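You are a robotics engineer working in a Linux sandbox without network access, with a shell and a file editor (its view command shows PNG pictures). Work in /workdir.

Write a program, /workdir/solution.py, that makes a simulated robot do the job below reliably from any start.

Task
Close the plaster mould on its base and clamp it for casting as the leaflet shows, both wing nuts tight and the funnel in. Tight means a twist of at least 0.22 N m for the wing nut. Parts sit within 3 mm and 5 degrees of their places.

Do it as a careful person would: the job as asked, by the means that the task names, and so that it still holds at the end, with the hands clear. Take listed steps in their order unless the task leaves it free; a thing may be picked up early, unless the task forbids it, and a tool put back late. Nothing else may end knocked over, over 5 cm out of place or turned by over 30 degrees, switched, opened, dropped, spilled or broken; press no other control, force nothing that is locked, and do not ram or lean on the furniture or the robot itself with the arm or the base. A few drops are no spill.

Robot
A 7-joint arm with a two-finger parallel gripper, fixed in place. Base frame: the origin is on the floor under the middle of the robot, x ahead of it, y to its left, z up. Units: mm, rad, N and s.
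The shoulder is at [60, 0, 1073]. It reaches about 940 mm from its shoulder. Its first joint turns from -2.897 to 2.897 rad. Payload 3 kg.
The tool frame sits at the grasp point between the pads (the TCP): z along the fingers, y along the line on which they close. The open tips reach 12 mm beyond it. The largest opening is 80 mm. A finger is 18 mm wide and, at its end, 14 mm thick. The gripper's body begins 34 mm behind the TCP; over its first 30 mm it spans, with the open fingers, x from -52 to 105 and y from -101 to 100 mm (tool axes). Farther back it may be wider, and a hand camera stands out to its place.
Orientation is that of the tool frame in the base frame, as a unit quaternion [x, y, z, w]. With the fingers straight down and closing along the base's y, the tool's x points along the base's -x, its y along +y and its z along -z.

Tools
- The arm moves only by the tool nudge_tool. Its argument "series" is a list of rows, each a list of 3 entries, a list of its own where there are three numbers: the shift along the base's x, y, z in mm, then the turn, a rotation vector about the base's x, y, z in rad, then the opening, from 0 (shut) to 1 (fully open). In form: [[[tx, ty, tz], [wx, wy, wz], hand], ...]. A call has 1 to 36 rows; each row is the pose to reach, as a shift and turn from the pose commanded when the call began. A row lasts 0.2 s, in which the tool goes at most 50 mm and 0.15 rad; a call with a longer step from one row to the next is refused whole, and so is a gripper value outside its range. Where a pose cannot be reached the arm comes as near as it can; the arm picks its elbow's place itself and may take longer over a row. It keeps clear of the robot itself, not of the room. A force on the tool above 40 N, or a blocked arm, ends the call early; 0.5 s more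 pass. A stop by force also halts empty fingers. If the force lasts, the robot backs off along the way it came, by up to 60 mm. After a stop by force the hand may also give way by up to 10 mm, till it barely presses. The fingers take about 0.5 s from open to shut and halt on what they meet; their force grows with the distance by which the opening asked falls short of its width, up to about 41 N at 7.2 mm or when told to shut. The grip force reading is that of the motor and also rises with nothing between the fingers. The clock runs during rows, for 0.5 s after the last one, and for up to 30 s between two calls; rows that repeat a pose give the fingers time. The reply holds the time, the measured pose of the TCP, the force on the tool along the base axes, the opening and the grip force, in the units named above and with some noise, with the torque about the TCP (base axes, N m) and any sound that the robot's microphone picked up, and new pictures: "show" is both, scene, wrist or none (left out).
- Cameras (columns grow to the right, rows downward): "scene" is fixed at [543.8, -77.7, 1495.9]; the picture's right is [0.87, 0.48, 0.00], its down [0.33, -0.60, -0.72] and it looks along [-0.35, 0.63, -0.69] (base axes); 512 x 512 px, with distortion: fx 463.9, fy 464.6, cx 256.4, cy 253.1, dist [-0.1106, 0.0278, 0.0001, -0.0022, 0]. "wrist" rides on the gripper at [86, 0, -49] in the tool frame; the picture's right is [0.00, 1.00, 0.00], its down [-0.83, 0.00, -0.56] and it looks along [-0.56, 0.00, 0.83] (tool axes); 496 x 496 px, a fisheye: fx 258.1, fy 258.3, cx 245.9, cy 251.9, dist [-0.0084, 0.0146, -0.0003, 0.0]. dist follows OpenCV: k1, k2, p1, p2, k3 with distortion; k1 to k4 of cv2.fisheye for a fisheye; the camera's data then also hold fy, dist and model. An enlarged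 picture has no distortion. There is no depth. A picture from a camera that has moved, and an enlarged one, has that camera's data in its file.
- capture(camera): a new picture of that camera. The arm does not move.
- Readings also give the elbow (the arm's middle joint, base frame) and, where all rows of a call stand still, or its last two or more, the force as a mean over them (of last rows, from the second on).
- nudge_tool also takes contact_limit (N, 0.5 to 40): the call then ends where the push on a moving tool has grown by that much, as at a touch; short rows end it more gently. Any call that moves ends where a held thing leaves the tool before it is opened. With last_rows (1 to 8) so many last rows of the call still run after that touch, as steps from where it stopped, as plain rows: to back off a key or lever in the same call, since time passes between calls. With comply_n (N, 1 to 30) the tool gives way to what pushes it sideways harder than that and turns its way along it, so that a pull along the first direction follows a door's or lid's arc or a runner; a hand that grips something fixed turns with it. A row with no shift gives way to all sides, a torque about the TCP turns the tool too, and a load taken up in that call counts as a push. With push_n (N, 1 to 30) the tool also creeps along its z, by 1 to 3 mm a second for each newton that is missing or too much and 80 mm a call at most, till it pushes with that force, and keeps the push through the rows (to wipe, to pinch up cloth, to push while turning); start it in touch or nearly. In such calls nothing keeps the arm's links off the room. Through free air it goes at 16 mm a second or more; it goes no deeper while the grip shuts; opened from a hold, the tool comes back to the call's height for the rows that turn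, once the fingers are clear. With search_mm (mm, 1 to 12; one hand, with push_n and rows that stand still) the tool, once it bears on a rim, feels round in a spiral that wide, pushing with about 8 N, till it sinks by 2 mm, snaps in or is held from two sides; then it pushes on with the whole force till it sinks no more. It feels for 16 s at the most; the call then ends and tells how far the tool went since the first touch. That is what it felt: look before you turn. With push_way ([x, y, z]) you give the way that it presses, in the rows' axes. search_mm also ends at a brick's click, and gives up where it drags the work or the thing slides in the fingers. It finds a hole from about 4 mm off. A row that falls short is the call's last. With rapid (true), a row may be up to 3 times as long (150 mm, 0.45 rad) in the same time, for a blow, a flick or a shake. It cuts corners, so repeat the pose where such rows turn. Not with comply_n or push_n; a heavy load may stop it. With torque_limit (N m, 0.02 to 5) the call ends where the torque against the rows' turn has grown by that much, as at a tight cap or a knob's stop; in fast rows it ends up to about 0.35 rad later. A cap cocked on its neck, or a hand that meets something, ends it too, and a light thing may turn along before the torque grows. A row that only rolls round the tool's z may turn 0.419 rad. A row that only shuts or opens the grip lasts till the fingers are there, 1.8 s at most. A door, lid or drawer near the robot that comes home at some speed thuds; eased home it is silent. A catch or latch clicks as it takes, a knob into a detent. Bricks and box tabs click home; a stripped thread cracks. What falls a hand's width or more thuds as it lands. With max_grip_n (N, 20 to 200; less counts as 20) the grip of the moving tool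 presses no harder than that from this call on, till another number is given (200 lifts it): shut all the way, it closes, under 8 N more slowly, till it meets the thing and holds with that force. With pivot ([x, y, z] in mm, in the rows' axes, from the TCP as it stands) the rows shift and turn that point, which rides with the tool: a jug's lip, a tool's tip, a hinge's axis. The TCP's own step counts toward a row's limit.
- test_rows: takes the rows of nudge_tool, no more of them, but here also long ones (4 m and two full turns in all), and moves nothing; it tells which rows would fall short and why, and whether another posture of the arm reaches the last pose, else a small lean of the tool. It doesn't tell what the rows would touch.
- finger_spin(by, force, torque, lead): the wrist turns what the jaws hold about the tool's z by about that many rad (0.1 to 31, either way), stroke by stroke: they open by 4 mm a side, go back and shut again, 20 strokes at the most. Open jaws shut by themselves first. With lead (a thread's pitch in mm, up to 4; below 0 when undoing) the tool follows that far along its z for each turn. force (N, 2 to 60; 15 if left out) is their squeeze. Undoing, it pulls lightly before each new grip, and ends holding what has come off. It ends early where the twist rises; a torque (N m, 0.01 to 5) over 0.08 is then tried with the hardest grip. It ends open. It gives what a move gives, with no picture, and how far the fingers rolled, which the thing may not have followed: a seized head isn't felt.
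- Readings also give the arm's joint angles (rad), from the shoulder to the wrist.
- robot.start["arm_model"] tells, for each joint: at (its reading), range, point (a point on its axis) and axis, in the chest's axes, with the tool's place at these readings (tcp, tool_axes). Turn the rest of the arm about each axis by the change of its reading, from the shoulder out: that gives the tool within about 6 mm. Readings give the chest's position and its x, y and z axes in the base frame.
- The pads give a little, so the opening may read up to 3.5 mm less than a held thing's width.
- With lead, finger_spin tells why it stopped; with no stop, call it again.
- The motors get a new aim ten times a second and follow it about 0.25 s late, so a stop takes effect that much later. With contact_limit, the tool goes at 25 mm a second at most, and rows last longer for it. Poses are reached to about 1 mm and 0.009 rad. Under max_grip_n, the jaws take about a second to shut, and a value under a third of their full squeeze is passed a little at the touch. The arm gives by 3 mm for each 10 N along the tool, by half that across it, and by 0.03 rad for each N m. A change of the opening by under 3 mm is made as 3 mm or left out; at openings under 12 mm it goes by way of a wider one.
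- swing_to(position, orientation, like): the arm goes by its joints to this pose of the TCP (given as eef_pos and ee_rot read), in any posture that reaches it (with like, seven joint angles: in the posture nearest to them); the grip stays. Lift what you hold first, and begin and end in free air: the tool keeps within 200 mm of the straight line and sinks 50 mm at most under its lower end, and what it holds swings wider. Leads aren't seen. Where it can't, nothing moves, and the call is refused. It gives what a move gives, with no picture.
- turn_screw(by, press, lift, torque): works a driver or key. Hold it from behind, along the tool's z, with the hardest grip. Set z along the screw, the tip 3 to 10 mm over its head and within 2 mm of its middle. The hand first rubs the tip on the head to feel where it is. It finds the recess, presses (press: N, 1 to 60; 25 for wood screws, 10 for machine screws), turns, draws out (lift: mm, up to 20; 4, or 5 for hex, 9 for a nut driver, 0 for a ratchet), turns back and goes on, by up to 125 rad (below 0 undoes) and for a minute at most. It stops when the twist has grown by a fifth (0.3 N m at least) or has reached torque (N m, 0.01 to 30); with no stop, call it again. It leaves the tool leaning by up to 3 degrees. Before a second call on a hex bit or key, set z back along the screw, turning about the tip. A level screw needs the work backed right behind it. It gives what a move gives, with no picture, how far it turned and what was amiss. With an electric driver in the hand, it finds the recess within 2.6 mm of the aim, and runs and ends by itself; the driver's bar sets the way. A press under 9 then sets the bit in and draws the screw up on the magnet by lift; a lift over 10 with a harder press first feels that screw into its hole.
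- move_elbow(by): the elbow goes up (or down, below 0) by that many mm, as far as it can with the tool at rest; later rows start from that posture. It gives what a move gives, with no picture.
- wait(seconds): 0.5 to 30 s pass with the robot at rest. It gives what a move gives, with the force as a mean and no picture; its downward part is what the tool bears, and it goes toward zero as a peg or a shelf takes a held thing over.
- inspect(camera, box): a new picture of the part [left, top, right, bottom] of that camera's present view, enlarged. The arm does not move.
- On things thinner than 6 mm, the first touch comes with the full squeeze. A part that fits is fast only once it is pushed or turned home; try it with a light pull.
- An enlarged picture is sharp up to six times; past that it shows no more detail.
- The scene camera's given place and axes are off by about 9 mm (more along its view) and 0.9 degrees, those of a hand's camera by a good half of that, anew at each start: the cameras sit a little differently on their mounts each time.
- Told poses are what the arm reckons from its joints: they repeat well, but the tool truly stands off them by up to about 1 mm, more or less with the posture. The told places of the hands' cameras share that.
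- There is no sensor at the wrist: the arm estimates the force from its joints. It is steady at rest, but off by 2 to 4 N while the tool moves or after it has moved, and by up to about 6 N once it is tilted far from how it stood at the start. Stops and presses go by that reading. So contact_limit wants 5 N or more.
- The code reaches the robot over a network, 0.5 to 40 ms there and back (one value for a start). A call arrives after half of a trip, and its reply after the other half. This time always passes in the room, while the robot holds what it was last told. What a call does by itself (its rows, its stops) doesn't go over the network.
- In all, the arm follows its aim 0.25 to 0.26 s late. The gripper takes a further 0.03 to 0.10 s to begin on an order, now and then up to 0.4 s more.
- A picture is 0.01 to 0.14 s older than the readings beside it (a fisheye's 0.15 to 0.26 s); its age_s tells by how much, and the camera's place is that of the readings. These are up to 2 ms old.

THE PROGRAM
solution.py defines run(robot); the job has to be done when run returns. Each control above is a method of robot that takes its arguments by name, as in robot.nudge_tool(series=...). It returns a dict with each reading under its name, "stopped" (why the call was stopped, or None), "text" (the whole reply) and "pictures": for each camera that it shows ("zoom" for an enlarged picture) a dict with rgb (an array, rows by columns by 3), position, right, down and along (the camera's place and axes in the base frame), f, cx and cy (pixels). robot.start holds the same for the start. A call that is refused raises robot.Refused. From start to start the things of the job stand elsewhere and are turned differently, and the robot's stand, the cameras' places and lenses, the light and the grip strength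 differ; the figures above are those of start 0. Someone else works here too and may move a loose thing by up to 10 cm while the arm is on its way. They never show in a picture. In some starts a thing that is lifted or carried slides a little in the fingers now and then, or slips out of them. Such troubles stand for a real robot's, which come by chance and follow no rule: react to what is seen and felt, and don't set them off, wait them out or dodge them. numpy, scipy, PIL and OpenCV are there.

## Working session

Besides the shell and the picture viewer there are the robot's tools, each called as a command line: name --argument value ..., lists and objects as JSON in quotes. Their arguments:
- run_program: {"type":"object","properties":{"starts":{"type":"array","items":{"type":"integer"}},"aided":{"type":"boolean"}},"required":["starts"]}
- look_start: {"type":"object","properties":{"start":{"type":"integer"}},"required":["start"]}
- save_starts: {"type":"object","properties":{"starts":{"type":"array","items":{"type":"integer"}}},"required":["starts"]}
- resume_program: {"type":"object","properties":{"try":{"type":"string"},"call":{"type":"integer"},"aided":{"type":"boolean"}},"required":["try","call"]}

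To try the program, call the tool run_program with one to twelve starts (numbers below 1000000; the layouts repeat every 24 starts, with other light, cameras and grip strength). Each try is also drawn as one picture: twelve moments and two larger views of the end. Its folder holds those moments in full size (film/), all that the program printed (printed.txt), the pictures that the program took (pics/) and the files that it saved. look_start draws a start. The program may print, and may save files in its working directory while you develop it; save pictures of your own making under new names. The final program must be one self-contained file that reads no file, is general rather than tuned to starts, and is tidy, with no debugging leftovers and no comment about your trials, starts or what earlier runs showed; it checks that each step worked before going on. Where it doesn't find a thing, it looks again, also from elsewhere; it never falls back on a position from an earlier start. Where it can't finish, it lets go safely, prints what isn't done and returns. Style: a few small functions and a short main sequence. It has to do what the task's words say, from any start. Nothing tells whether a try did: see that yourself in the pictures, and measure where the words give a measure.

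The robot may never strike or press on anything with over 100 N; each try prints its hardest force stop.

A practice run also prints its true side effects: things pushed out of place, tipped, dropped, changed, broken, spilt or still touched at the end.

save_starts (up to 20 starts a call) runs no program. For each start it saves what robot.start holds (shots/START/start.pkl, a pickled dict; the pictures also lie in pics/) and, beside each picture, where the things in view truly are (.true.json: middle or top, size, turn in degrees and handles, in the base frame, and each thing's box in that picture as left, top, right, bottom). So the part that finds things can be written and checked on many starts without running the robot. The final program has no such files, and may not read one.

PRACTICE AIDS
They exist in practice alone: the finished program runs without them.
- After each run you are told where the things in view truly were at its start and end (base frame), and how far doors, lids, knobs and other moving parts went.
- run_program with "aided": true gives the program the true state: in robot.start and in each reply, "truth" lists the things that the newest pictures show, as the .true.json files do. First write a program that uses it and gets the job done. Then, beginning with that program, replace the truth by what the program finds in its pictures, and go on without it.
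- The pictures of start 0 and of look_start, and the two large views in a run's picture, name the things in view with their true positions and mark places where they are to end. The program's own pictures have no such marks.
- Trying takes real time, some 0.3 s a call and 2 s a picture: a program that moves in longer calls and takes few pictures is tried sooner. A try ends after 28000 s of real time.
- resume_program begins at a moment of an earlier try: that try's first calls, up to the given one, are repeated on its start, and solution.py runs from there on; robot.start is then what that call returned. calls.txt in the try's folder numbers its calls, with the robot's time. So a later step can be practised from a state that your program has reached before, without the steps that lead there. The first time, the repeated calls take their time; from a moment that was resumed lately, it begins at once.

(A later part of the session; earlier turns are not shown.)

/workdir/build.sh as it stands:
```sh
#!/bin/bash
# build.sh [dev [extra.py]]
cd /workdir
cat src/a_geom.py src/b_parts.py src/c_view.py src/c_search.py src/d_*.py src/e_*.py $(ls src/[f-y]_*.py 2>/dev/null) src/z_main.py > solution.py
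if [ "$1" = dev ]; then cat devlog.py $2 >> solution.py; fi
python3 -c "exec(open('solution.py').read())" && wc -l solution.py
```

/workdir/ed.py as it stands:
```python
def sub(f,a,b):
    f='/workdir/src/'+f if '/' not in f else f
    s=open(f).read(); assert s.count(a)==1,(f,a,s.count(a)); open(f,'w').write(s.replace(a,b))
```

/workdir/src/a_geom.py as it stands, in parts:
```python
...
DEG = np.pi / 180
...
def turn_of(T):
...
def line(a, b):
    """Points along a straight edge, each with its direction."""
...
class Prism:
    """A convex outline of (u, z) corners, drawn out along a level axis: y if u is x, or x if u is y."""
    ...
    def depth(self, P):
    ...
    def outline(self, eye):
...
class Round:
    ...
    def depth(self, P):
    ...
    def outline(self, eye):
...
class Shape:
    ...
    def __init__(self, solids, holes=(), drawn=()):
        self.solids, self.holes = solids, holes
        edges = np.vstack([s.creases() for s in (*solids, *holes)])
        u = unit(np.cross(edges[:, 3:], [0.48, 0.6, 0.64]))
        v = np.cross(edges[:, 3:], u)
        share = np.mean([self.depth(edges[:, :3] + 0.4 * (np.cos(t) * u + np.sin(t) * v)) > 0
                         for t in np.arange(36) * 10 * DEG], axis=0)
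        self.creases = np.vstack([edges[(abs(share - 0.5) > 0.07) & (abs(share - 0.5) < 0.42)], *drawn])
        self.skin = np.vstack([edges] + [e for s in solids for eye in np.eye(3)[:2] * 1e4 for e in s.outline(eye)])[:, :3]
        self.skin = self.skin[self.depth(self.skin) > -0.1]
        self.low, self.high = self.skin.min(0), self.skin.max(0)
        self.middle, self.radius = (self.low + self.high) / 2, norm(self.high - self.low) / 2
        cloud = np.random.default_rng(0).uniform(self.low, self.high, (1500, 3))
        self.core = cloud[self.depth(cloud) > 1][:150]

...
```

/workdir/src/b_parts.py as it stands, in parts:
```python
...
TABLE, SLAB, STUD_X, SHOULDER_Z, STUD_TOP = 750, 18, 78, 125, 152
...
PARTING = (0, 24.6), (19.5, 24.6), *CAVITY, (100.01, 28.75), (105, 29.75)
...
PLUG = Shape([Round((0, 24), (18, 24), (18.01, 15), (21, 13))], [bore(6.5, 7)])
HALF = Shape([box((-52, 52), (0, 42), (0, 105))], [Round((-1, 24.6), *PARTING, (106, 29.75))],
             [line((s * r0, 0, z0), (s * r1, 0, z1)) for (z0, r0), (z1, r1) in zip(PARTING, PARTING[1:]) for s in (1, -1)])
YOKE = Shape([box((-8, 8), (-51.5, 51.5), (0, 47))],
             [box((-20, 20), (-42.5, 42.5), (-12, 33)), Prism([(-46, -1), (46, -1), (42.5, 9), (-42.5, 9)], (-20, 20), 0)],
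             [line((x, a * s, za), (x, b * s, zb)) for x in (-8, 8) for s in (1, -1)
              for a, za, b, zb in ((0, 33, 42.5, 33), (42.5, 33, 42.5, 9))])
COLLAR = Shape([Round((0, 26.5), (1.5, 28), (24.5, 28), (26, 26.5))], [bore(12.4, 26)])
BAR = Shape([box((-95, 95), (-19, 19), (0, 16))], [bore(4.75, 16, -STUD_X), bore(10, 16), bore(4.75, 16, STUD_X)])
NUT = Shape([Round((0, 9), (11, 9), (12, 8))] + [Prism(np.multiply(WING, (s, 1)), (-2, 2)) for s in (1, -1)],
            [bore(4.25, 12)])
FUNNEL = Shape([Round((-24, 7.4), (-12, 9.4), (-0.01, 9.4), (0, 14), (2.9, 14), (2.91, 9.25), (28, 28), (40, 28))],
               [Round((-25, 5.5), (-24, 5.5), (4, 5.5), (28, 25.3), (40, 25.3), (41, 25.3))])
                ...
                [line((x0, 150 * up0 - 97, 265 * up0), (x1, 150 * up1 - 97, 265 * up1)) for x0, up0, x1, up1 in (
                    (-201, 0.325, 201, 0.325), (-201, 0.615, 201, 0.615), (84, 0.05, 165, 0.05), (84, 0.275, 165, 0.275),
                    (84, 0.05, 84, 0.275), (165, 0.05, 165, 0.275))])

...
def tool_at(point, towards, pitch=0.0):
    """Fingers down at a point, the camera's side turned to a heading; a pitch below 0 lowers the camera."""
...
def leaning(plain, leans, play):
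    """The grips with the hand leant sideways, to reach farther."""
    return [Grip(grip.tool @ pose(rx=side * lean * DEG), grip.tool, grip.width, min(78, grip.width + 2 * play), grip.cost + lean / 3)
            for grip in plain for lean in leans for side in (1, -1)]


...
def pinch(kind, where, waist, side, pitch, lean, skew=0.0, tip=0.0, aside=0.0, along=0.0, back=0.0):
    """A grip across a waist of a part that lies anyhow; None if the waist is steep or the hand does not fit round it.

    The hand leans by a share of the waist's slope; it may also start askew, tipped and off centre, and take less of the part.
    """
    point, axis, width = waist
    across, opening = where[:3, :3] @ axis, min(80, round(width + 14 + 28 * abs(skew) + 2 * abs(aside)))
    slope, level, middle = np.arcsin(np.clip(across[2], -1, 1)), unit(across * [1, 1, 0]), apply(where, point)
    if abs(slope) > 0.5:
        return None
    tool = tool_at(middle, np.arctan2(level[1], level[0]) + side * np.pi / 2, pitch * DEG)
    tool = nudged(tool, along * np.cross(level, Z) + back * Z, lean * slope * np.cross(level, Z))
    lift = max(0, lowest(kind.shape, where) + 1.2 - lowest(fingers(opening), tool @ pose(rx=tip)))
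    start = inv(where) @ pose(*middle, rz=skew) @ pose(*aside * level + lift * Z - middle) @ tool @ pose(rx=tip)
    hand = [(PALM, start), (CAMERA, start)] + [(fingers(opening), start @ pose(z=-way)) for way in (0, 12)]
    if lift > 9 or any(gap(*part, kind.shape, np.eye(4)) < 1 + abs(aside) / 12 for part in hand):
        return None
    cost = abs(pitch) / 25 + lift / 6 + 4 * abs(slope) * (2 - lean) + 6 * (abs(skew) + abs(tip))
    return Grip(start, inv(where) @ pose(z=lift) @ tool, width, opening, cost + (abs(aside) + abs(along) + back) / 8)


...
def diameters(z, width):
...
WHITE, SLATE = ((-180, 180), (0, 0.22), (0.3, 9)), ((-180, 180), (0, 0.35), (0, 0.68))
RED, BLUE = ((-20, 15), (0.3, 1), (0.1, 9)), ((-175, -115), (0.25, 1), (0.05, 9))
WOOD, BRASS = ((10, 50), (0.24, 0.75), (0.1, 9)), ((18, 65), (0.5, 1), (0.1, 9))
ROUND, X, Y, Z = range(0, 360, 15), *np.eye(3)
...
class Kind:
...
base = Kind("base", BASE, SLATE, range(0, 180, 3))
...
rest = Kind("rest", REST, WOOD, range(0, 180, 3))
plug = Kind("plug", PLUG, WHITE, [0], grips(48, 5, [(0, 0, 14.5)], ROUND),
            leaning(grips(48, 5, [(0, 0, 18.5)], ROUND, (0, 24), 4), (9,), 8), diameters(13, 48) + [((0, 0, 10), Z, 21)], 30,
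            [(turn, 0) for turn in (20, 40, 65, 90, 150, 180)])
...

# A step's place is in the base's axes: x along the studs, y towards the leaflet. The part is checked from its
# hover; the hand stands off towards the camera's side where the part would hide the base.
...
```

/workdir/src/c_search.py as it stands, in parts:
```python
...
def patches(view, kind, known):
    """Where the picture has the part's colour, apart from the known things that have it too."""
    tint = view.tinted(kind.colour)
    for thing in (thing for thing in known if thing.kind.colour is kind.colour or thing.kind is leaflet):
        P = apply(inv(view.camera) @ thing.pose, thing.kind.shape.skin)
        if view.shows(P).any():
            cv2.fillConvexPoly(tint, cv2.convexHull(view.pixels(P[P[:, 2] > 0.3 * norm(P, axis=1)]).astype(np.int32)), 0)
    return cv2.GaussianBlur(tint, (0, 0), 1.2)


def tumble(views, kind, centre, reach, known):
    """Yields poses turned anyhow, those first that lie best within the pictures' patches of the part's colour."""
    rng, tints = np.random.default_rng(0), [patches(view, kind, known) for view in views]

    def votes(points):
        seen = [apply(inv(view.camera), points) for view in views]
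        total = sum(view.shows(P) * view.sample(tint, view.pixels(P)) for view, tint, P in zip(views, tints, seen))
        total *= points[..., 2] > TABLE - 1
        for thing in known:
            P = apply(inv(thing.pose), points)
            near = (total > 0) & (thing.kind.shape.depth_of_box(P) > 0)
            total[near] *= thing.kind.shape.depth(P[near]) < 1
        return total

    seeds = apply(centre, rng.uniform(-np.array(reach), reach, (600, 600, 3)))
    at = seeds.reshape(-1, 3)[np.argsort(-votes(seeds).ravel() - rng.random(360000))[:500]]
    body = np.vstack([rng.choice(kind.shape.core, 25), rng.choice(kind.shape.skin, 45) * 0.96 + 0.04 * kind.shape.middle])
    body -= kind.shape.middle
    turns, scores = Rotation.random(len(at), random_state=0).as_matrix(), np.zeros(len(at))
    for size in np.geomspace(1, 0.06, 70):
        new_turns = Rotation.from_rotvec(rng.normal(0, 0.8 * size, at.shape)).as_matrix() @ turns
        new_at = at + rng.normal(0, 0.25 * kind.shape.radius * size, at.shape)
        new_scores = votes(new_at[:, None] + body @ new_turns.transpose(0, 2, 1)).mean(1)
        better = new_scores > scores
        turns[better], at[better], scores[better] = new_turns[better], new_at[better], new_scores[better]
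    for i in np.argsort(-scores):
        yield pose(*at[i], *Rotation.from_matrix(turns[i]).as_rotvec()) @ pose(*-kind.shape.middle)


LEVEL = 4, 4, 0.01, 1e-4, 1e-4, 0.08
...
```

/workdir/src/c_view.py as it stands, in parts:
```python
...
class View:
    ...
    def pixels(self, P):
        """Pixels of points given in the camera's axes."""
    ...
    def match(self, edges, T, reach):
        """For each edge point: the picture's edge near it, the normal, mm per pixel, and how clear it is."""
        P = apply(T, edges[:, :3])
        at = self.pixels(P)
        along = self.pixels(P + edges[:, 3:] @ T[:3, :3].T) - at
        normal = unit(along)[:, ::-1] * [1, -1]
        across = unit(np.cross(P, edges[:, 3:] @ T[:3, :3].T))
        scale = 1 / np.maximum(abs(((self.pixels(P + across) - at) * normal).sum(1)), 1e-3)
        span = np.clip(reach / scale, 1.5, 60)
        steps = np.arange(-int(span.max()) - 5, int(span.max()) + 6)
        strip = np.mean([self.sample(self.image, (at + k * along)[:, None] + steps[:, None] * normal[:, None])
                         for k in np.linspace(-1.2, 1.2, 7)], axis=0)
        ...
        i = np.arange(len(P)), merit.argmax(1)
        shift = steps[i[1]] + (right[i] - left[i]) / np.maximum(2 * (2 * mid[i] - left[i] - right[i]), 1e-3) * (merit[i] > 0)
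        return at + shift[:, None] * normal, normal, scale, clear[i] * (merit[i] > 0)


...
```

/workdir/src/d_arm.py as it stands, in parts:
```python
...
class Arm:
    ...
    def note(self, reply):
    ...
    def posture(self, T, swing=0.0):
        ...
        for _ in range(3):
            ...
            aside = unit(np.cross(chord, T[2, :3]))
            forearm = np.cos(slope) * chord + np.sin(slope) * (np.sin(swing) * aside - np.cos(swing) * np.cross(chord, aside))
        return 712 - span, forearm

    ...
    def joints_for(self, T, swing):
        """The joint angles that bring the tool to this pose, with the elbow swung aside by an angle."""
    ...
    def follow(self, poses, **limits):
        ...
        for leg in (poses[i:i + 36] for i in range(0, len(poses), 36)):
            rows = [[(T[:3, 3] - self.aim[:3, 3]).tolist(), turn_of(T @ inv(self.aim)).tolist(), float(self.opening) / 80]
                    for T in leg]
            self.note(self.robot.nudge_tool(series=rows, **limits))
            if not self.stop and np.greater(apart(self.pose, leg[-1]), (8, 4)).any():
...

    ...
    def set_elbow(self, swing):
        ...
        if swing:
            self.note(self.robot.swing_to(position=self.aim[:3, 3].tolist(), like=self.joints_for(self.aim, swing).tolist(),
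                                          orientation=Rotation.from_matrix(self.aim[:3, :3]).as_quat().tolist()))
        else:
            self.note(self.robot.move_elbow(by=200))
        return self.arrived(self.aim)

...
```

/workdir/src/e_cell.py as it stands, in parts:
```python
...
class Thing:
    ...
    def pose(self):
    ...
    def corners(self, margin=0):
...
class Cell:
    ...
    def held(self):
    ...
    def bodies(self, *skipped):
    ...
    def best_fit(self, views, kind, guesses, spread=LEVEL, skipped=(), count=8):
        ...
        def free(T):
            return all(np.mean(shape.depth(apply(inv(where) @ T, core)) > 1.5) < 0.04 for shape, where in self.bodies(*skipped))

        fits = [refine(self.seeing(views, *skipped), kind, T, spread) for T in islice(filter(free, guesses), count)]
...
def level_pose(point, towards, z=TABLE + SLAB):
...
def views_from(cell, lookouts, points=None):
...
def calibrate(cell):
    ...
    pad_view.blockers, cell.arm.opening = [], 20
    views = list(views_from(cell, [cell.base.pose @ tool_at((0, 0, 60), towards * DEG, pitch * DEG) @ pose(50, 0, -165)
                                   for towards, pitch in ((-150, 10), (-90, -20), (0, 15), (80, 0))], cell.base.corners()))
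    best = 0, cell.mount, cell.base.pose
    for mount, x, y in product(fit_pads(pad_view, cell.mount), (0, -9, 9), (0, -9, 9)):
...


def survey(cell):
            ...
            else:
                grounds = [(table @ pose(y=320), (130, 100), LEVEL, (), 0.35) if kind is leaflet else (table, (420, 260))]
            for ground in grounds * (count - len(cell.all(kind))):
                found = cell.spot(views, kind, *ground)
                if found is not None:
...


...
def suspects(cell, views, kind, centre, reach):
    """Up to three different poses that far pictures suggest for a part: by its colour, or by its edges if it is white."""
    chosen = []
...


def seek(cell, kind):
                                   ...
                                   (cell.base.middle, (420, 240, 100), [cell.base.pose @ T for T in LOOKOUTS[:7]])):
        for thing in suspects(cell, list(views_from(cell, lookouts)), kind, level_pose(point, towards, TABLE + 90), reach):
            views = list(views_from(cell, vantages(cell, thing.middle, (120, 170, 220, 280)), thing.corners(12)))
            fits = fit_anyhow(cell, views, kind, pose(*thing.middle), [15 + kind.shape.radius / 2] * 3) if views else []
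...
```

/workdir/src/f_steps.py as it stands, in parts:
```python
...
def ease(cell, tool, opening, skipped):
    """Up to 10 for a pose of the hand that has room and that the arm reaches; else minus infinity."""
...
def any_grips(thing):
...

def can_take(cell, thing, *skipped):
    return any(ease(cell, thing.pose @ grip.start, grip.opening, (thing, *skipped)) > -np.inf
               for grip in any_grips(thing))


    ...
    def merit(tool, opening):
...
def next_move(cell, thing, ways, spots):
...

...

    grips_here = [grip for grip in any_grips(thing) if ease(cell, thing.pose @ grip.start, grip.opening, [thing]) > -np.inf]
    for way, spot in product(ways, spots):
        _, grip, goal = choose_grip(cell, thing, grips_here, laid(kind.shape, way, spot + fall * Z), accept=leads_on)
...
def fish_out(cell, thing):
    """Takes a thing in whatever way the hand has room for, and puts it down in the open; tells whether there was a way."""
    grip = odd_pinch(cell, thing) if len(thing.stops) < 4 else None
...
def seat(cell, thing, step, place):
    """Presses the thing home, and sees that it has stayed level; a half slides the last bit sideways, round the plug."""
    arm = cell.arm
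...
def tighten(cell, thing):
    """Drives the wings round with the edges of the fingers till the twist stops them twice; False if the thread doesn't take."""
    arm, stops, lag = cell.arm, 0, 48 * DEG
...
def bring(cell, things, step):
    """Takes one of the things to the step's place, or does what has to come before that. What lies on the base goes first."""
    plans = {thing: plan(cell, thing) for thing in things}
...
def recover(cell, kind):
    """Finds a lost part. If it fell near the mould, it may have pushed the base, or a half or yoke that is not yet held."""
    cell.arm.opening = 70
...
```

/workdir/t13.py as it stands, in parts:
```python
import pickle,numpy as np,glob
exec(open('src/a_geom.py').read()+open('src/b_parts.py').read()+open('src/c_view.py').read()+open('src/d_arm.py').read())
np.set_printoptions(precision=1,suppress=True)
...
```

```bash
cd /workdir && cp -r src src_v2 && cat > /tmp/p.py <<'EOF'
from ed import sub
import re
sub('a_geom.py','''        self.skin = np.vstack([edges] + [e for s in solids for eye in np.eye(3)[:2] * 1e4 for e in s.outline(eye)])[:, :3]
        self.skin = self.skin[self.depth(self.skin) > -0.1]
''','''        skin = np.vstack([edges] + [e for s in solids for eye in np.eye(3)[:2] * 1e4 for e in s.outline(eye)])[:, :3]
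        self.skin = skin[self.depth(skin) > -0.1]
''')
sub('b_parts.py','''             [line((s * r0, 0, z0), (s * r1, 0, z1)) for (z0, r0), (z1, r1) in zip(PARTING, PARTING[1:]) for s in (1, -1)])''',
'''             [line((s * r0, 0, z0), (s * r1, 0, z1))
              for (z0, r0), (z1, r1) in zip(PARTING, PARTING[1:]) for s in (1, -1)])''')
sub('b_parts.py','''(-12, 33)), Prism([(-46''','''(-12, 33)),
              Prism([(-46''')
sub('b_parts.py','''(84, 0.05, 165, 0.05), (84, 0.275, 165, 0.275),
                    (84, 0.05, 84, 0.275), (165''','''(84, 0.05, 165, 0.05),
                    (84, 0.275, 165, 0.275), (84, 0.05, 84, 0.275), (165''')
sub('b_parts.py','''grip.width + 2 * play), grip.cost + lean / 3)
            for grip in plain for lean in leans for side in (1, -1)]''','''grip.width + 2 * play),
                 grip.cost + lean / 3) for grip in plain for lean in leans for side in (1, -1)]''')
sub('b_parts.py','''slope; it may also start askew, tipped and off centre, and take less of the part.''','''slope; it may also start askew, tipped, off centre and farther back.''')
s=open('/workdir/src/b_parts.py').read()
a=s.index('plug = Kind('); b=s.index("# A step's place")
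s=s[:a]+'''plug = Kind("plug", PLUG, WHITE, [0], rocks=30,
            grips=grips(48, 5, [(0, 0, 14.5)], ROUND),
            rough_grips=leaning(grips(48, 5, [(0, 0, 18.5)], ROUND, (0, 24), 4), (9,), 8),
            waists=diameters(13, 48) + [((0, 0, 10), Z, 21)],
            falls=[(turn, 0) for turn in (20, 40, 65, 90, 150, 180)])
SIDES = grips(42, 10, [(23, 21, 87), (-23, 21, 87)], (0, 180), cost=6)
half = Kind("mould half", HALF, WHITE, range(0, 360, 5), rocks=12,
            grips=grips(34, 9, [(0, 25, 99)], (0, 180), (0,)),
            rough_grips=SIDES + leaning(SIDES, (9, 18, 26), 18),
            waists=[((x, 21, 80), Y, 42) for x in (30, -30)] + [((x, 2, 54), X, 26) for x in (39, -39)],
            falls=[(turn, 0) for turn in (18, -18, 75, -75, 90, -90, -105)] + [(0, 15), (0, -15), (0, 90), (0, -90)])
yoke = Kind("yoke", YOKE, RED, range(0, 180, 5), rocks=9,
            grips=grips(16, 6, [(0, 33, 47), (0, -33, 47)], (90, 270))
            + grips(16, 5, [(0, 43, 47), (0, -43, 47)], (90, 270), cost=5),
            rough_grips=leaning(grips(16, 6, [(0, 0, 42)], (90, 270), cost=3), (0, 10), 9),
            waists=[((0, y, z), Y, 9) for y in (47, -47) for z in (17, 21)]
            + [((0, y, 40), axis, width) for axis, width in ((X, 16), (Z, 14)) for y in (0, 28, -28)])
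collar = Kind("collar", COLLAR, WHITE, [0], rocks=30,
              grips=grips(56, 5, [(0, 0, 19.5)], ROUND),
              rough_grips=leaning(grips(56, 5, [(0, 0, 22)], ROUND, (0, 24), 4), (9,), 8),
              waists=diameters(16, 56) + [((0, 0, 13), Z, 26)],
              falls=[(turn, 0) for turn in (20, 40, 65, 90)])
bar = Kind("bar", BAR, WOOD, np.arange(0, 180, 2.5), rocks=60,
           grips=grips(38, 4, [(x, 0, 14.5) for x in (0, 20, -20, 40, -40)], (0, 180)),
           rough_grips=grips(38, 4, [(x, 0, 14.5) for x in (60, -60, 78, -78)], (0, 180), cost=3),
           waists=[((x, 0, 10), Y, 38) for x in (0, 40, -40, 78, -78)] + [((0, y, 8), Z, 16) for y in (12, -12)])
nut = Kind("wing nut", NUT, BRASS, range(0, 180, 10), rocks=24,
           grips=grips(40, 5, [(0, 0, 21)], (90, 270), (0,)),
           rough_grips=grips(40, 5, [(0, 0, 21)], (90, 270)) + grips(18, 4, [(0, 0, 14)], (0, 180, 25, -25, 155, 205)),
           waists=[((0, 0, 16), X, 40), ((0, 0, 12), Y, 18), ((0, 0, 9), Z, 18)])
funnel = Kind("funnel", FUNNEL, BLUE, [0],
              grips=grips(56, 5, [(0, 0, 38)], ROUND),
              waists=diameters(34, 56) + diameters(-13, 17.5))

'''+s[b:]
open('/workdir/src/b_parts.py','w').write(s)
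sub('c_search.py','''            cv2.fillConvexPoly(tint, cv2.convexHull(view.pixels(P[P[:, 2] > 0.3 * norm(P, axis=1)]).astype(np.int32)), 0)
''','''            ahead = P[P[:, 2] > 0.3 * norm(P, axis=1)]
            cv2.fillConvexPoly(tint, cv2.convexHull(view.pixels(ahead).astype(np.int32)), 0)
''')
sub('c_search.py','''    body = np.vstack([rng.choice(kind.shape.core, 25), rng.choice(kind.shape.skin, 45) * 0.96 + 0.04 * kind.shape.middle])
    body -= kind.shape.middle
''','''    body = np.vstack([rng.choice(kind.shape.core, 25), rng.choice(kind.shape.skin, 45)]) - kind.shape.middle
    body[25:] *= 0.96
''')
sub('c_view.py','''        shift = steps[i[1]] + (right[i] - left[i]) / np.maximum(2 * (2 * mid[i] - left[i] - right[i]), 1e-3) * (merit[i] > 0)
        return at + shift[:, None] * normal, normal, scale, clear[i] * (merit[i] > 0)
''','''        found, bend = merit[i] > 0, np.maximum(2 * (2 * mid[i] - left[i] - right[i]), 1e-3)
        shift = steps[i[1]] + found * (right[i] - left[i]) / bend
        return at + shift[:, None] * normal, normal, scale, found * clear[i]
''')
sub('d_arm.py','''            forearm = np.cos(slope) * chord + np.sin(slope) * (np.sin(swing) * aside - np.cos(swing) * np.cross(chord, aside))
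''','''            outward = np.sin(swing) * aside - np.cos(swing) * np.cross(chord, aside)
            forearm = np.cos(slope) * chord + np.sin(slope) * outward
''')
sub('d_arm.py','''            rows = [[(T[:3, 3] - self.aim[:3, 3]).tolist(), turn_of(T @ inv(self.aim)).tolist(), float(self.opening) / 80]
                    for T in leg]
''','''            hand = float(self.opening) / 80
            rows = [[(T - self.aim)[:3, 3].tolist(), turn_of(T @ inv(self.aim)).tolist(), hand] for T in leg]
''')
sub('d_arm.py','''            self.note(self.robot.swing_to(position=self.aim[:3, 3].tolist(), like=self.joints_for(self.aim, swing).tolist(),
                                          orientation=Rotation.from_matrix(self.aim[:3, :3]).as_quat().tolist()))
''','''            self.note(self.robot.swing_to(position=self.aim[:3, 3].tolist(),
                                          orientation=Rotation.from_matrix(self.aim[:3, :3]).as_quat().tolist(),
                                          like=self.joints_for(self.aim, swing).tolist()))
''')
sub('e_cell.py',''' < 0.04 for shape, where in self.bodies(*skipped))''',''' < 0.04
                       for shape, where in self.bodies(*skipped))''')
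sub('e_cell.py','''    views = list(views_from(cell, [cell.base.pose @ tool_at((0, 0, 60), towards * DEG, pitch * DEG) @ pose(50, 0, -165)
                                   for towards, pitch in ((-150, 10), (-90, -20), (0, 15), (80, 0))], cell.base.corners()))
''','''    sides = [cell.base.pose @ tool_at((0, 0, 60), towards * DEG, pitch * DEG) @ pose(50, 0, -165)
             for towards, pitch in ((-150, 10), (-90, -20), (0, 15), (80, 0))]
    views = list(views_from(cell, sides, cell.base.corners()))
''')
sub('e_cell.py','''            else:
                grounds = [(table @ pose(y=320), (130, 100), LEVEL, (), 0.35) if kind is leaflet else (table, (420, 260))]
''','''            elif kind is leaflet:
                grounds = [(table @ pose(y=320), (130, 100), LEVEL, (), 0.35)]
            else:
                grounds = [(table, (420, 260))]
''')
sub('e_cell.py','''suggest for a part: by its colour, or by its edges if it is white."""''','''suggest for a part: by its edges if white, else by its colour."""''')
sub('e_cell.py','''        for thing in suspects(cell, list(views_from(cell, lookouts)), kind, level_pose(point, towards, TABLE + 90), reach):
''','''        centre = level_pose(point, towards, TABLE + 90)
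        for thing in suspects(cell, list(views_from(cell, lookouts)), kind, centre, reach):
''')
sub('f_steps.py','''    grips_here = [grip for grip in any_grips(thing) if ease(cell, thing.pose @ grip.start, grip.opening, [thing]) > -np.inf]
''','''    grips_here = list(open_grips(cell, thing))
''')
sub('f_steps.py','''def can_take(cell, thing, *skipped):
    return any(ease(cell, thing.pose @ grip.start, grip.opening, (thing, *skipped)) > -np.inf
               for grip in any_grips(thing))
''','''def open_grips(cell, thing, *skipped):
    """The grips that the hand can get to, if the skipped things were not there."""
    return (grip for grip in any_grips(thing)
            if ease(cell, thing.pose @ grip.start, grip.opening, (thing, *skipped)) > -np.inf)


def can_take(cell, thing, *skipped):
    return any(open_grips(cell, thing, *skipped))
''')
sub('f_steps.py','''"""Takes a thing in whatever way the hand has room for, and puts it down in the open; tells whether there was a way."""''','''"""Takes a thing in whatever way the hand has room for, and puts it down in the open; tells whether it could."""''')
sub('f_steps.py','''"""Presses the thing home, and sees that it has stayed level; a half slides the last bit sideways, round the plug."""''','''"""Presses the thing home and sees that it has stayed level; a half slides the last bit sideways to the plug."""''')
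sub('f_steps.py','''"""Drives the wings round with the edges of the fingers till the twist stops them twice; False if the thread doesn't take."""''','''"""Drives the wings round with the open fingers till the twist stops them twice; False if the nut never sinks."""''')
sub('f_steps.py','''"""Takes one of the things to the step's place, or does what has to come before that. What lies on the base goes first."""''','''"""Takes one of the things to the step's place, or does what has to come before that."""''')
sub('f_steps.py','''"""Finds a lost part. If it fell near the mould, it may have pushed the base, or a half or yoke that is not yet held."""''','''"""Finds a lost part. If it fell near the mould, it may have pushed the base, or a half or yoke on it."""''')
EOF
PYTHONPATH=. python3 /tmp/p.py; awk 'length>120{print FILENAME":"FNR": "$0}' src/*.py; ./build.sh; cat t1.py | head -30
```

```text
1578 solution.py
from off import *
import time, off
def fake_pick(cell, thing, g):
    A = thing.pose @ g.start; print('   PICK', thing.kind.name, f'cost {g.cost:.1f} lean {apart(g.start, g.tool)[1]:.0f} w {g.width}', rel(cell, A @ DOWN), 'room %.0f' % cell.room(A, g.opening, [thing])); thing.grip = g; cell.last = thing; return True
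def fake_put(cell, thing, goal):
    print('   PUT', rel(cell, goal), 'tool', rel(cell, goal @ thing.grip.tool @ DOWN)); thing.put(pose(z=TABLE - lowest(thing.kind.shape, righted(goal))) @ righted(goal) if tilt(goal) < (thing.kind.rocks + 1) * DEG else pose(z=TABLE - lowest(thing.kind.shape, goal)) @ goal)
class Done(Exception): pass
def fake_seat(cell, thing, step, place):
    thing.put(cell.base.pose @ (pose(z=-8) if step.kind is nut else np.eye(4)) @ place, cell.base); thing.step = step; raise Done
def fake_free(cell):
    thing = cell.last; sp = free_spots(cell, thing)[0]; thing.put(pose(*sp) @ stood(thing.kind.shape, thing.pose)); print('   PUT (fished)', rel(cell, thing.pose))
off.free_hand = fake_free
off.pick_up, off.put_down, off.seat = fake_pick, fake_put, fake_seat
def dry(c, quiet=False):
    for _ in range(18):
        if not steps_left(c): return True
        step = steps_left(c)[0]; t = time.time()
        try: bring(c, [t for t in c.loose() if t.kind is step.kind], step)
        except Done: pass
        except Trouble as e: print('   TROUBLE', e); return False
        if time.time() - t > 8: print('   took %.0f' % (time.time() - t))
if __name__ == '__main__':
    for run in sys.argv[1:]:
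        S = pickle.load(open(f'runs/{run}/states.pkl', 'rb')); call = min(k for k, s in S.items() if s and len(s['things']) == 13)
        print(run, call); dry(offline(run, call))
```

```bash
cd /workdir && python3 t1.py 041_start240 041_start246 041_start250 040_start261 | grep -c PICK;  python3 t1.py 041_start244 041_start248 | grep -i "trouble\|took"; ./build.sh dev
```

```text
51
1709 solution.py
```

run_program --starts '[253,254,255,257,258,259,260,262]'

```text
start 253: the program ran to its end; ended at 997 s after 457 calls; force stops 0; side effects: none; picture: runs/056_start253/film.png
truly, at the start (base frame, mm): plaster foot plug middle [119.0, 636.0, 761.0], turned 97.0 degrees; plaster mould half middle [246.0, 857.0, 802.0], turned 159.0 degrees; plaster mould half middle [479.0, 536.0, 802.0], turned 103.0 degrees; mould yoke middle [333.0, 441.0, 773.0], turned 45.0 degrees; mould yoke middle [606.0, 512.0, 773.0], turned -64.0 degrees; plaster collar middle [26.0, 731.0, 763.0], turned 37.0 degrees; clamp bar middle [474.0, 370.0, 758.0], turned 43.0 degrees; slip funnel middle [112.0, 824.0, 788.0], turned 136.0 degrees; wing nut middle [157.0, 781.0, 791.0], turned 46.0 degrees; wing nut middle [191.0, 747.0, 791.0], turned 46.0 degrees; casting base middle [325.0, 636.0, 835.0], turned -45.0 degrees
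truly, at the end (base frame, mm): plaster mould half middle [339.0, 649.0, 820.0], turned -46.0 degrees; plaster mould half middle [313.0, 624.0, 820.0], turned 134.0 degrees; mould yoke middle [297.0, 666.0, 864.0], turned 134.0 degrees; mould yoke middle [354.0, 608.0, 864.0], turned -45.0 degrees; plaster collar middle [325.0, 637.0, 881.0], turned -26.0 degrees; clamp bar middle [325.0, 638.0, 902.0], turned 134.0 degrees; slip funnel middle [325.0, 637.0, 918.0], turned 139.0 degrees; wing nut middle [271.0, 692.0, 921.0], turned 68.0 degrees; wing nut middle [379.0, 581.0, 921.0], turned 75.0 degrees; casting base middle [325.0, 636.0, 835.0], turned -46.0 degrees; leaflet middle [524.0, 815.0, 883.0], turned -46.0 degrees; funnel rest middle [148.0, 789.0, 768.0], turned -44.0 degrees
truly, parts that move: spares box back clip turns from 0 (shut) to 120 (open) degrees: 0 at the start, 0 to 0 on the way, 0 at the end; tool box back clip turns from 0 (shut) to 120 (open) degrees: 0 at the start, 0 to 0 on the way, 0 at the end
The mould is closed and clamped, and the funnel is in.

start 254: the program ran to its end; ended at 968 s after 453 calls; force stops 0; side effects: none; picture: runs/056_start254/film.png
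truly, at the start (base frame, mm): plaster foot plug middle [61.0, 585.0, 761.0], turned 160.0 degrees; plaster mould half middle [422.0, 607.0, 802.0], turned -49.0 degrees; plaster mould half middle [420.0, 475.0, 802.0], turned -79.0 degrees; mould yoke middle [310.0, 371.0, 773.0], turned 152.0 degrees; mould yoke middle [221.0, 337.0, 773.0], turned -132.0 degrees; plaster collar middle [-29.0, 643.0, 763.0], turned 130.0 degrees; clamp bar middle [170.0, 453.0, 758.0], turned -45.0 degrees; slip funnel middle [36.0, 737.0, 788.0], turned 140.0 degrees; wing nut middle [84.0, 697.0, 791.0], turned 50.0 degrees; wing nut middle [121.0, 666.0, 791.0], turned 50.0 degrees; casting base middle [255.0, 566.0, 835.0], turned -45.0 degrees
truly, at the end (base frame, mm): plaster mould half middle [268.0, 580.0, 820.0], turned -46.0 degrees; plaster mould half middle [242.0, 554.0, 820.0], turned 134.0 degrees; mould yoke middle [284.0, 537.0, 864.0], turned -45.0 degrees; mould yoke middle [226.0, 596.0, 864.0], turned -45.0 degrees; plaster collar middle [254.0, 566.0, 881.0], turned 84.0 degrees; clamp bar middle [254.0, 567.0, 902.0], turned -46.0 degrees; slip funnel middle [254.0, 568.0, 918.0], turned 134.0 degrees; wing nut middle [200.0, 622.0, 921.0], turned 85.0 degrees; wing nut middle [309.0, 510.0, 921.0], turned -95.0 degrees; casting base middle [254.0, 566.0, 835.0], turned -46.0 degrees; funnel rest middle [75.0, 705.0, 768.0], turned -40.0 degrees; leaflet middle [491.0, 762.0, 883.0], turned -46.0 degrees
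truly, parts that move: spares box back clip turns from 0 (shut) to 120 (open) degrees: 0 at the start, 0 to 0 on the way, 0 at the end
The mould is closed and clamped, and the funnel is in.

start 255: the program ran to its end; ended at 954 s after 436 calls; force stops 0; side effects: none; picture: runs/056_start255/film.png
truly, at the start (base frame, mm): plaster foot plug middle [219.0, 620.0, 761.0], turned 32.0 degrees; plaster mould half middle [302.0, 820.0, 802.0], turned 69.0 degrees; plaster mould half middle [596.0, 503.0, 802.0], turned -129.0 degrees; mould yoke middle [478.0, 285.0, 773.0], turned -10.0 degrees; mould yoke middle [621.0, 393.0, 773.0], turned 8.0 degrees; plaster collar middle [142.0, 594.0, 763.0], turned -44.0 degrees; clamp bar middle [322.0, 442.0, 758.0], turned -40.0 degrees; slip funnel middle [190.0, 766.0, 788.0], turned 132.0 degrees; wing nut middle [231.0, 719.0, 791.0], turned 42.0 degrees; wing nut middle [263.0, 684.0, 791.0], turned 42.0 degrees; casting base middle [396.0, 566.0, 835.0], turned -45.0 degrees
truly, at the end (base frame, mm): plaster mould half middle [409.0, 580.0, 820.0], turned -45.0 degrees; plaster mould half middle [383.0, 553.0, 820.0], turned 135.0 degrees; mould yoke middle [425.0, 537.0, 864.0], turned 135.0 degrees; mould yoke middle [368.0, 594.0, 864.0], turned 134.0 degrees; plaster collar middle [396.0, 567.0, 881.0], turned 151.0 degrees; clamp bar middle [396.0, 566.0, 902.0], turned -45.0 degrees; slip funnel middle [397.0, 566.0, 918.0], turned 136.0 degrees; wing nut middle [341.0, 621.0, 921.0], turned 73.0 degrees; wing nut middle [451.0, 510.0, 921.0], turned 67.0 degrees; casting base middle [396.0, 566.0, 835.0], turned -45.0 degrees; funnel rest middle [224.0, 729.0, 768.0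], turned -48.0 degrees; leaflet middle [646.0, 781.0, 883.0], turned -52.0 degrees
truly, parts that move: spares box back clip turns from 0 (shut) to 120 (open) degrees: 0 at the start, 0 to 0 on the way, 0 at the end; tool box back clip turns from 0 (shut) to 120 (open) degrees: 0 at the start, 0 to 0 on the way, 0 at the end
The mould is closed and clamped, and the funnel is in.

start 257: the program ran to its end; ended at 970 s after 435 calls; force stops 0; side effects: none; picture: runs/056_start257/film.png
truly, at the start (base frame, mm): plaster foot plug middle [164.0, 502.0, 761.0], turned 76.0 degrees; plaster mould half middle [285.0, 750.0, 802.0], turned 10.0 degrees; plaster mould half middle [671.0, 482.0, 802.0], turned -156.0 degrees; mould yoke middle [517.0, 321.0, 773.0], turned 63.0 degrees; mould yoke middle [461.0, 300.0, 773.0], turned -142.0 degrees; plaster collar middle [97.0, 580.0, 763.0], turned 161.0 degrees; clamp bar middle [277.0, 407.0, 758.0], turned -38.0 degrees; slip funnel middle [159.0, 705.0, 788.0], turned 119.0 degrees; wing nut middle [189.0, 651.0, 791.0], turned 29.0 degrees; wing nut middle [213.0, 609.0, 791.0], turned 29.0 degrees; funnel rest middle [184.0, 661.0, 768.0], turned -61.0 degrees; casting base middle [361.0, 530.0, 835.0], turned -45.0 degrees
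truly, at the end (base frame, mm): plaster mould half middle [347.0, 517.0, 820.0], turned 135.0 degrees; plaster mould half middle [374.0, 543.0, 820.0], turned -45.0 degrees; mould yoke middle [390.0, 501.0, 864.0], turned -45.0 degrees; mould yoke middle [332.0, 559.0, 864.0], turned 135.0 degrees; plaster collar middle [361.0, 530.0, 881.0], turned 130.0 degrees; clamp bar middle [361.0, 530.0, 902.0], turned -46.0 degrees; slip funnel middle [361.0, 530.0, 918.0], turned -46.0 degrees; wing nut middle [306.0, 586.0, 921.0], turned -159.0 degrees; wing nut middle [415.0, 475.0, 921.0], turned 81.0 degrees; casting base middle [360.0, 530.0, 835.0], turned -45.0 degrees; funnel rest middle [184.0, 661.0, 768.0], turned -61.0 degrees; leaflet middle [519.0, 823.0, 883.0], turned -46.0 degrees
truly, parts that move: spares box back clip turns from 0 (shut) to 120 (open) degrees: 0 at the start, 0 to 0 on the way, 0 at the end
The mould is closed and clamped, and the funnel is in.

start 258: the program ran to its end; ended at 1062 s after 469 calls; force stops 0; side effects: none; picture: runs/056_start258/film.png
truly, at the start (base frame, mm): plaster foot plug middle [216.0, 679.0, 761.0], turned -134.0 degrees; plaster mould half middle [338.0, 849.0, 802.0], turned -168.0 degrees; plaster mould half middle [572.0, 548.0, 802.0], turned -127.0 degrees; mould yoke middle [518.0, 458.0, 773.0], turned 54.0 degrees; mould yoke middle [437.0, 395.0, 773.0], turned -68.0 degrees; plaster collar middle [101.0, 745.0, 763.0], turned -3.0 degrees; clamp bar middle [292.0, 541.0, 758.0], turned 150.0 degrees; slip funnel middle [193.0, 812.0, 788.0], turned 147.0 degrees; wing nut middle [245.0, 778.0, 791.0], turned 57.0 degrees; wing nut middle [285.0, 752.0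, 791.0], turned 57.0 degrees; red picture tile middle [658.0, 212.0, 757.0], turned 140.0 degrees; casting base middle [396.0, 636.0, 835.0], turned -45.0 degrees
truly, at the end (base frame, mm): plaster mould half middle [383.0, 623.0, 820.0], turned 134.0 degrees; plaster mould half middle [409.0, 650.0, 820.0], turned -46.0 degrees; mould yoke middle [426.0, 606.0, 864.0], turned 135.0 degrees; mould yoke middle [368.0, 666.0, 864.0], turned -45.0 degrees; plaster collar middle [397.0, 637.0, 881.0], turned -49.0 degrees; clamp bar middle [397.0, 636.0, 902.0], turned 134.0 degrees; slip funnel middle [396.0, 637.0, 918.0], turned 134.0 degrees; wing nut middle [341.0, 692.0, 921.0], turned 5.0 degrees; wing nut middle [451.0, 581.0, 921.0], turned -92.0 degrees; casting base middle [396.0, 636.0, 835.0], turned -45.0 degrees; funnel rest middle [235.0, 785.0, 768.0], turned -33.0 degrees; leaflet middle [598.0, 908.0, 883.0], turned -50.0 degrees
truly, parts that move: spares box back clip turns from 0 (shut) to 120 (open) degrees: 0 at the start, 0 to 0 on the way, 0 at the end
The mould is closed and clamped, and the funnel is in.

start 259: the program ran to its end; ended at 924 s after 417 calls; force stops 0; side effects: none; picture: runs/056_start259/film.png
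truly, at the start (base frame, mm): plaster foot plug middle [255.0, 589.0, 761.0], turned 49.0 degrees; plaster mould half middle [387.0, 811.0, 802.0], turned -10.0 degrees; plaster mould half middle [625.0, 557.0, 802.0], turned 18.0 degrees; mould yoke middle [521.0, 387.0, 773.0], turned -68.0 degrees; mould yoke middle [569.0, 480.0, 773.0], turned 53.0 degrees; plaster collar middle [131.0, 681.0, 763.0], turned -131.0 degrees; clamp bar middle [341.0, 480.0, 758.0], turned -52.0 degrees; slip funnel middle [201.0, 787.0, 788.0], turned 115.0 degrees; wing nut middle [227.0, 730.0, 791.0], turned 25.0 degrees; wing nut middle [247.0, 687.0, 791.0], turned 25.0 degrees; casting base middle [431.0, 601.0, 835.0], turned -45.0 degrees
truly, at the end (base frame, mm): plaster mould half middle [444.0, 614.0, 820.0], turned -46.0 degrees; plaster mould half middle [417.0, 588.0, 820.0], turned 134.0 degrees; mould yoke middle [459.0, 572.0, 864.0], turned -45.0 degrees; mould yoke middle [402.0, 630.0, 864.0], turned 134.0 degrees; plaster collar middle [432.0, 601.0, 881.0], turned 168.0 degrees; clamp bar middle [431.0, 601.0, 902.0], turned -45.0 degrees; slip funnel middle [430.0, 601.0, 918.0], turned 59.0 degrees; wing nut middle [486.0, 545.0, 921.0], turned 84.0 degrees; wing nut middle [377.0, 657.0, 921.0], turned 71.0 degrees; casting base middle [431.0, 601.0, 835.0], turned -46.0 degrees; funnel rest middle [222.0, 741.0, 768.0], turned -65.0 degrees; leaflet middle [653.0, 839.0, 883.0], turned -31.0 degrees
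truly, parts that move: spares box back clip turns from 0 (shut) to 120 (open) degrees: 0 at the start, 0 to 0 on the way, 0 at the end
The mould is closed and clamped, and the funnel is in.

start 260: the program ran to its end; ended at 958 s after 439 calls; force stops 0; side effects: none; picture: runs/056_start260/film.png
truly, at the start (base frame, mm): plaster foot plug middle [134.0, 559.0, 761.0], turned 58.0 degrees; plaster mould half middle [237.0, 762.0, 802.0], turned -43.0 degrees; plaster mould half middle [464.0, 476.0, 802.0], turned -152.0 degrees; mould yoke middle [494.0, 293.0, 773.0], turned 64.0 degrees; mould yoke middle [369.0, 327.0, 773.0], turned 48.0 degrees; plaster collar middle [24.0, 683.0, 763.0], turned 152.0 degrees; clamp bar middle [249.0, 458.0, 758.0], turned -46.0 degrees; slip funnel middle [112.0, 772.0, 788.0], turned 120.0 degrees; wing nut middle [142.0, 718.0, 791.0], turned 30.0 degrees; wing nut middle [166.0, 676.0, 791.0], turned 30.0 degrees; red picture tile middle [587.0, 141.0, 757.0], turned 140.0 degrees; blue picture tile middle [651.0, 212.0, 757.0], turned -140.0 degrees; casting base middle [325.0, 566.0, 835.0], turned -45.0 degrees; orange picture tile middle [658.0, 78.0, 757.0], turned 55.0 degrees; yellow picture tile middle [785.0, 205.0, 757.0], turned 125.0 degrees; spares box back clip middle [813.0, 487.0, 836.0], turned to 0.0 degrees (shut 0.0, open 120.0)
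truly, at the end (base frame, mm): plaster mould half middle [312.0, 552.0, 820.0], turned 135.0 degrees; plaster mould half middle [339.0, 579.0, 820.0], turned -45.0 degrees; mould yoke middle [296.0, 595.0, 864.0], turned -45.0 degrees; mould yoke middle [353.0, 537.0, 864.0], turned -46.0 degrees; plaster collar middle [325.0, 567.0, 881.0], turned 91.0 degrees; clamp bar middle [324.0, 566.0, 902.0], turned -45.0 degrees; slip funnel middle [324.0, 566.0, 918.0], turned -45.0 degrees; wing nut middle [380.0, 511.0, 921.0], turned 83.0 degrees; wing nut middle [270.0, 621.0, 921.0], turned 73.0 degrees; casting base middle [325.0, 566.0, 835.0], turned -45.0 degrees; leaflet middle [466.0, 770.0, 883.0], turned -48.0 degrees; funnel rest middle [136.0, 728.0, 768.0], turned -60.0 degrees
truly, parts that move: spares box back clip turns from 0 (shut) to 120 (open) degrees: 0 at the start, 0 to 0 on the way, 0 at the end; tool box back clip turns from 0 (shut) to 120 (open) degrees: 0 at the start, 0 to 0 on the way, 0 at the end
The mould is closed and clamped, and the funnel is in.

start 262: the program ran to its end; ended at 996 s after 454 calls; force stops 0; side effects: none; picture: runs/056_start262/film.png
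truly, at the start (base frame, mm): plaster foot plug middle [880.0, 341.0, 761.0], turned -175.0 degrees; plaster mould half middle [873.0, 134.0, 802.0], turned 100.0 degrees; plaster mould half middle [844.0, -70.0, 802.0], turned -109.0 degrees; mould yoke middle [755.0, -181.0, 773.0], turned -92.0 degrees; mould yoke middle [652.0, -50.0, 773.0], turned -5.0 degrees; plaster collar middle [621.0, 314.0, 763.0], turned 23.0 degrees; clamp bar middle [592.0, 156.0, 758.0], turned -86.0 degrees; slip funnel middle [739.0, 420.0, 788.0], turned 90.0 degrees; wing nut middle [739.0, 358.0, 791.0], turned 0.0 degrees; wing nut middle [739.0, 310.0, 791.0], turned 0.0 degrees; casting base middle [730.0, 120.0, 835.0], turned -90.0 degrees; red picture tile middle [615.0, -365.0, 757.0], turned 95.0 degrees
truly, at the end (base frame, mm): plaster mould half middle [749.0, 120.0, 820.0], turned -91.0 degrees; plaster mould half middle [712.0, 120.0, 820.0], turned 89.0 degrees; mould yoke middle [732.0, 162.0, 864.0], turned -91.0 degrees; mould yoke middle [730.0, 79.0, 864.0], turned 89.0 degrees; plaster collar middle [731.0, 121.0, 881.0], turned -38.0 degrees; clamp bar middle [731.0, 120.0, 902.0], turned -91.0 degrees; slip funnel middle [730.0, 121.0, 918.0], turned -96.0 degrees; wing nut middle [731.0, 198.0, 921.0], turned 26.0 degrees; wing nut middle [729.0, 42.0, 921.0], turned 37.0 degrees; casting base middle [730.0, 120.0, 835.0], turned -91.0 degrees; leaflet middle [1024.0, 126.0, 883.0], turned -90.0 degrees; funnel rest middle [739.0, 370.0, 768.0], turned -90.0 degrees
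truly, parts that move: spares box back clip turns from 0 (shut) to 120 (open) degrees: 0 at the start, 0 to 0 on the way, 0 at the end; tool box back clip turns from 0 (shut) to 120 (open) degrees: 0 at the start, 0 to 0 on the way, 0 at the end; rib box back clip turns from 0 (shut) to 120 (open) degrees: 0 at the start, 0 to 0 on the way, 0 at the end
The mould is closed and clamped, and the funnel is in.
```

```bash
cd /workdir; python3 summ.py 056 | cut -c1-140 | grep -v "grasp\|reach 160" | awk '/^==/{n=0} n++<12'
```

```text
== 056_start253 [457] cpu 144
   [42] PICK mould half cost 16.2 lean 26 w 42 [-231.3   86.7   70.7] yaw -156.0 tilt 28.4 room 15 spare 3 twist -103 swing 0
   [193] measure base  0.77 by [-2.   0.2 -0.9] [-0.1  0.1  0.1]  
   [457] PRINT The mould is closed and clamped, and the funnel is in.
== 056_start254 [453] cpu 119
   [453] PRINT The mould is closed and clamped, and the funnel is in.
== 056_start255 [436] cpu 121
   [43] PICK mould half cost 9.5 lean 0 w 42 [-238.    89.4   71.6] yaw 114.1 tilt 24.0 room 30 spare 40 twist 175 swing 0
   [436] PRINT The mould is closed and clamped, and the funnel is in.
== 056_start257 [435] cpu 115
   [152] PICK bar cost 6.0 lean 0 w 38 [  68.  -141.7   -1.1] yaw -172.9 tilt 36.1 room 5 spare 293 twist -95 swing 0
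   [435] PRINT The mould is closed and clamped, and the funnel is in.
== 056_start258 [469] cpu 211
   [62] PICK mould half cost 16.5 lean 18 w 42 [-200.6   88.1   72. ] yaw 56.9 tilt 39.6 room 15 spare 5 twist 125 swing 0
   [469] PRINT The mould is closed and clamped, and the funnel is in.
== 056_start259 [417] cpu 117
   [42] PICK mould half cost 16.7 lean 26 w 42 [-198.9  103.8   70.2] yaw 35.0 tilt 28.4 room 13 spare 10 twist 103 swing 0
   [209] measure base  0.80 by [ 1.3 -2.1 -0.4] [-0.1 -0.2 -0.7]  
   [417] PRINT The mould is closed and clamped, and the funnel is in.
== 056_start260 [439] cpu 115
   [213] measure base  0.83 by [ 1.  -2.  -0.6] [ 0.  -0.1 -0.7]  
   [439] PRINT The mould is closed and clamped, and the funnel is in.
== 056_start262 [454] cpu 167
   [19] PICK plug cost 6.0 lean 7 w 48 [-206.9  139.     1. ] yaw 82.4 tilt 41.3 room 9 spare 4 twist 151 swing 31
   [63] PICK mould half cost 9.0 lean 9 w 42 [-35.8 135.4  69.2] yaw -169.8 tilt 9.0 room 19 spare 10 twist -91 swing 0
   [454] PRINT The mould is closed and clamped, and the funnel is in.
```

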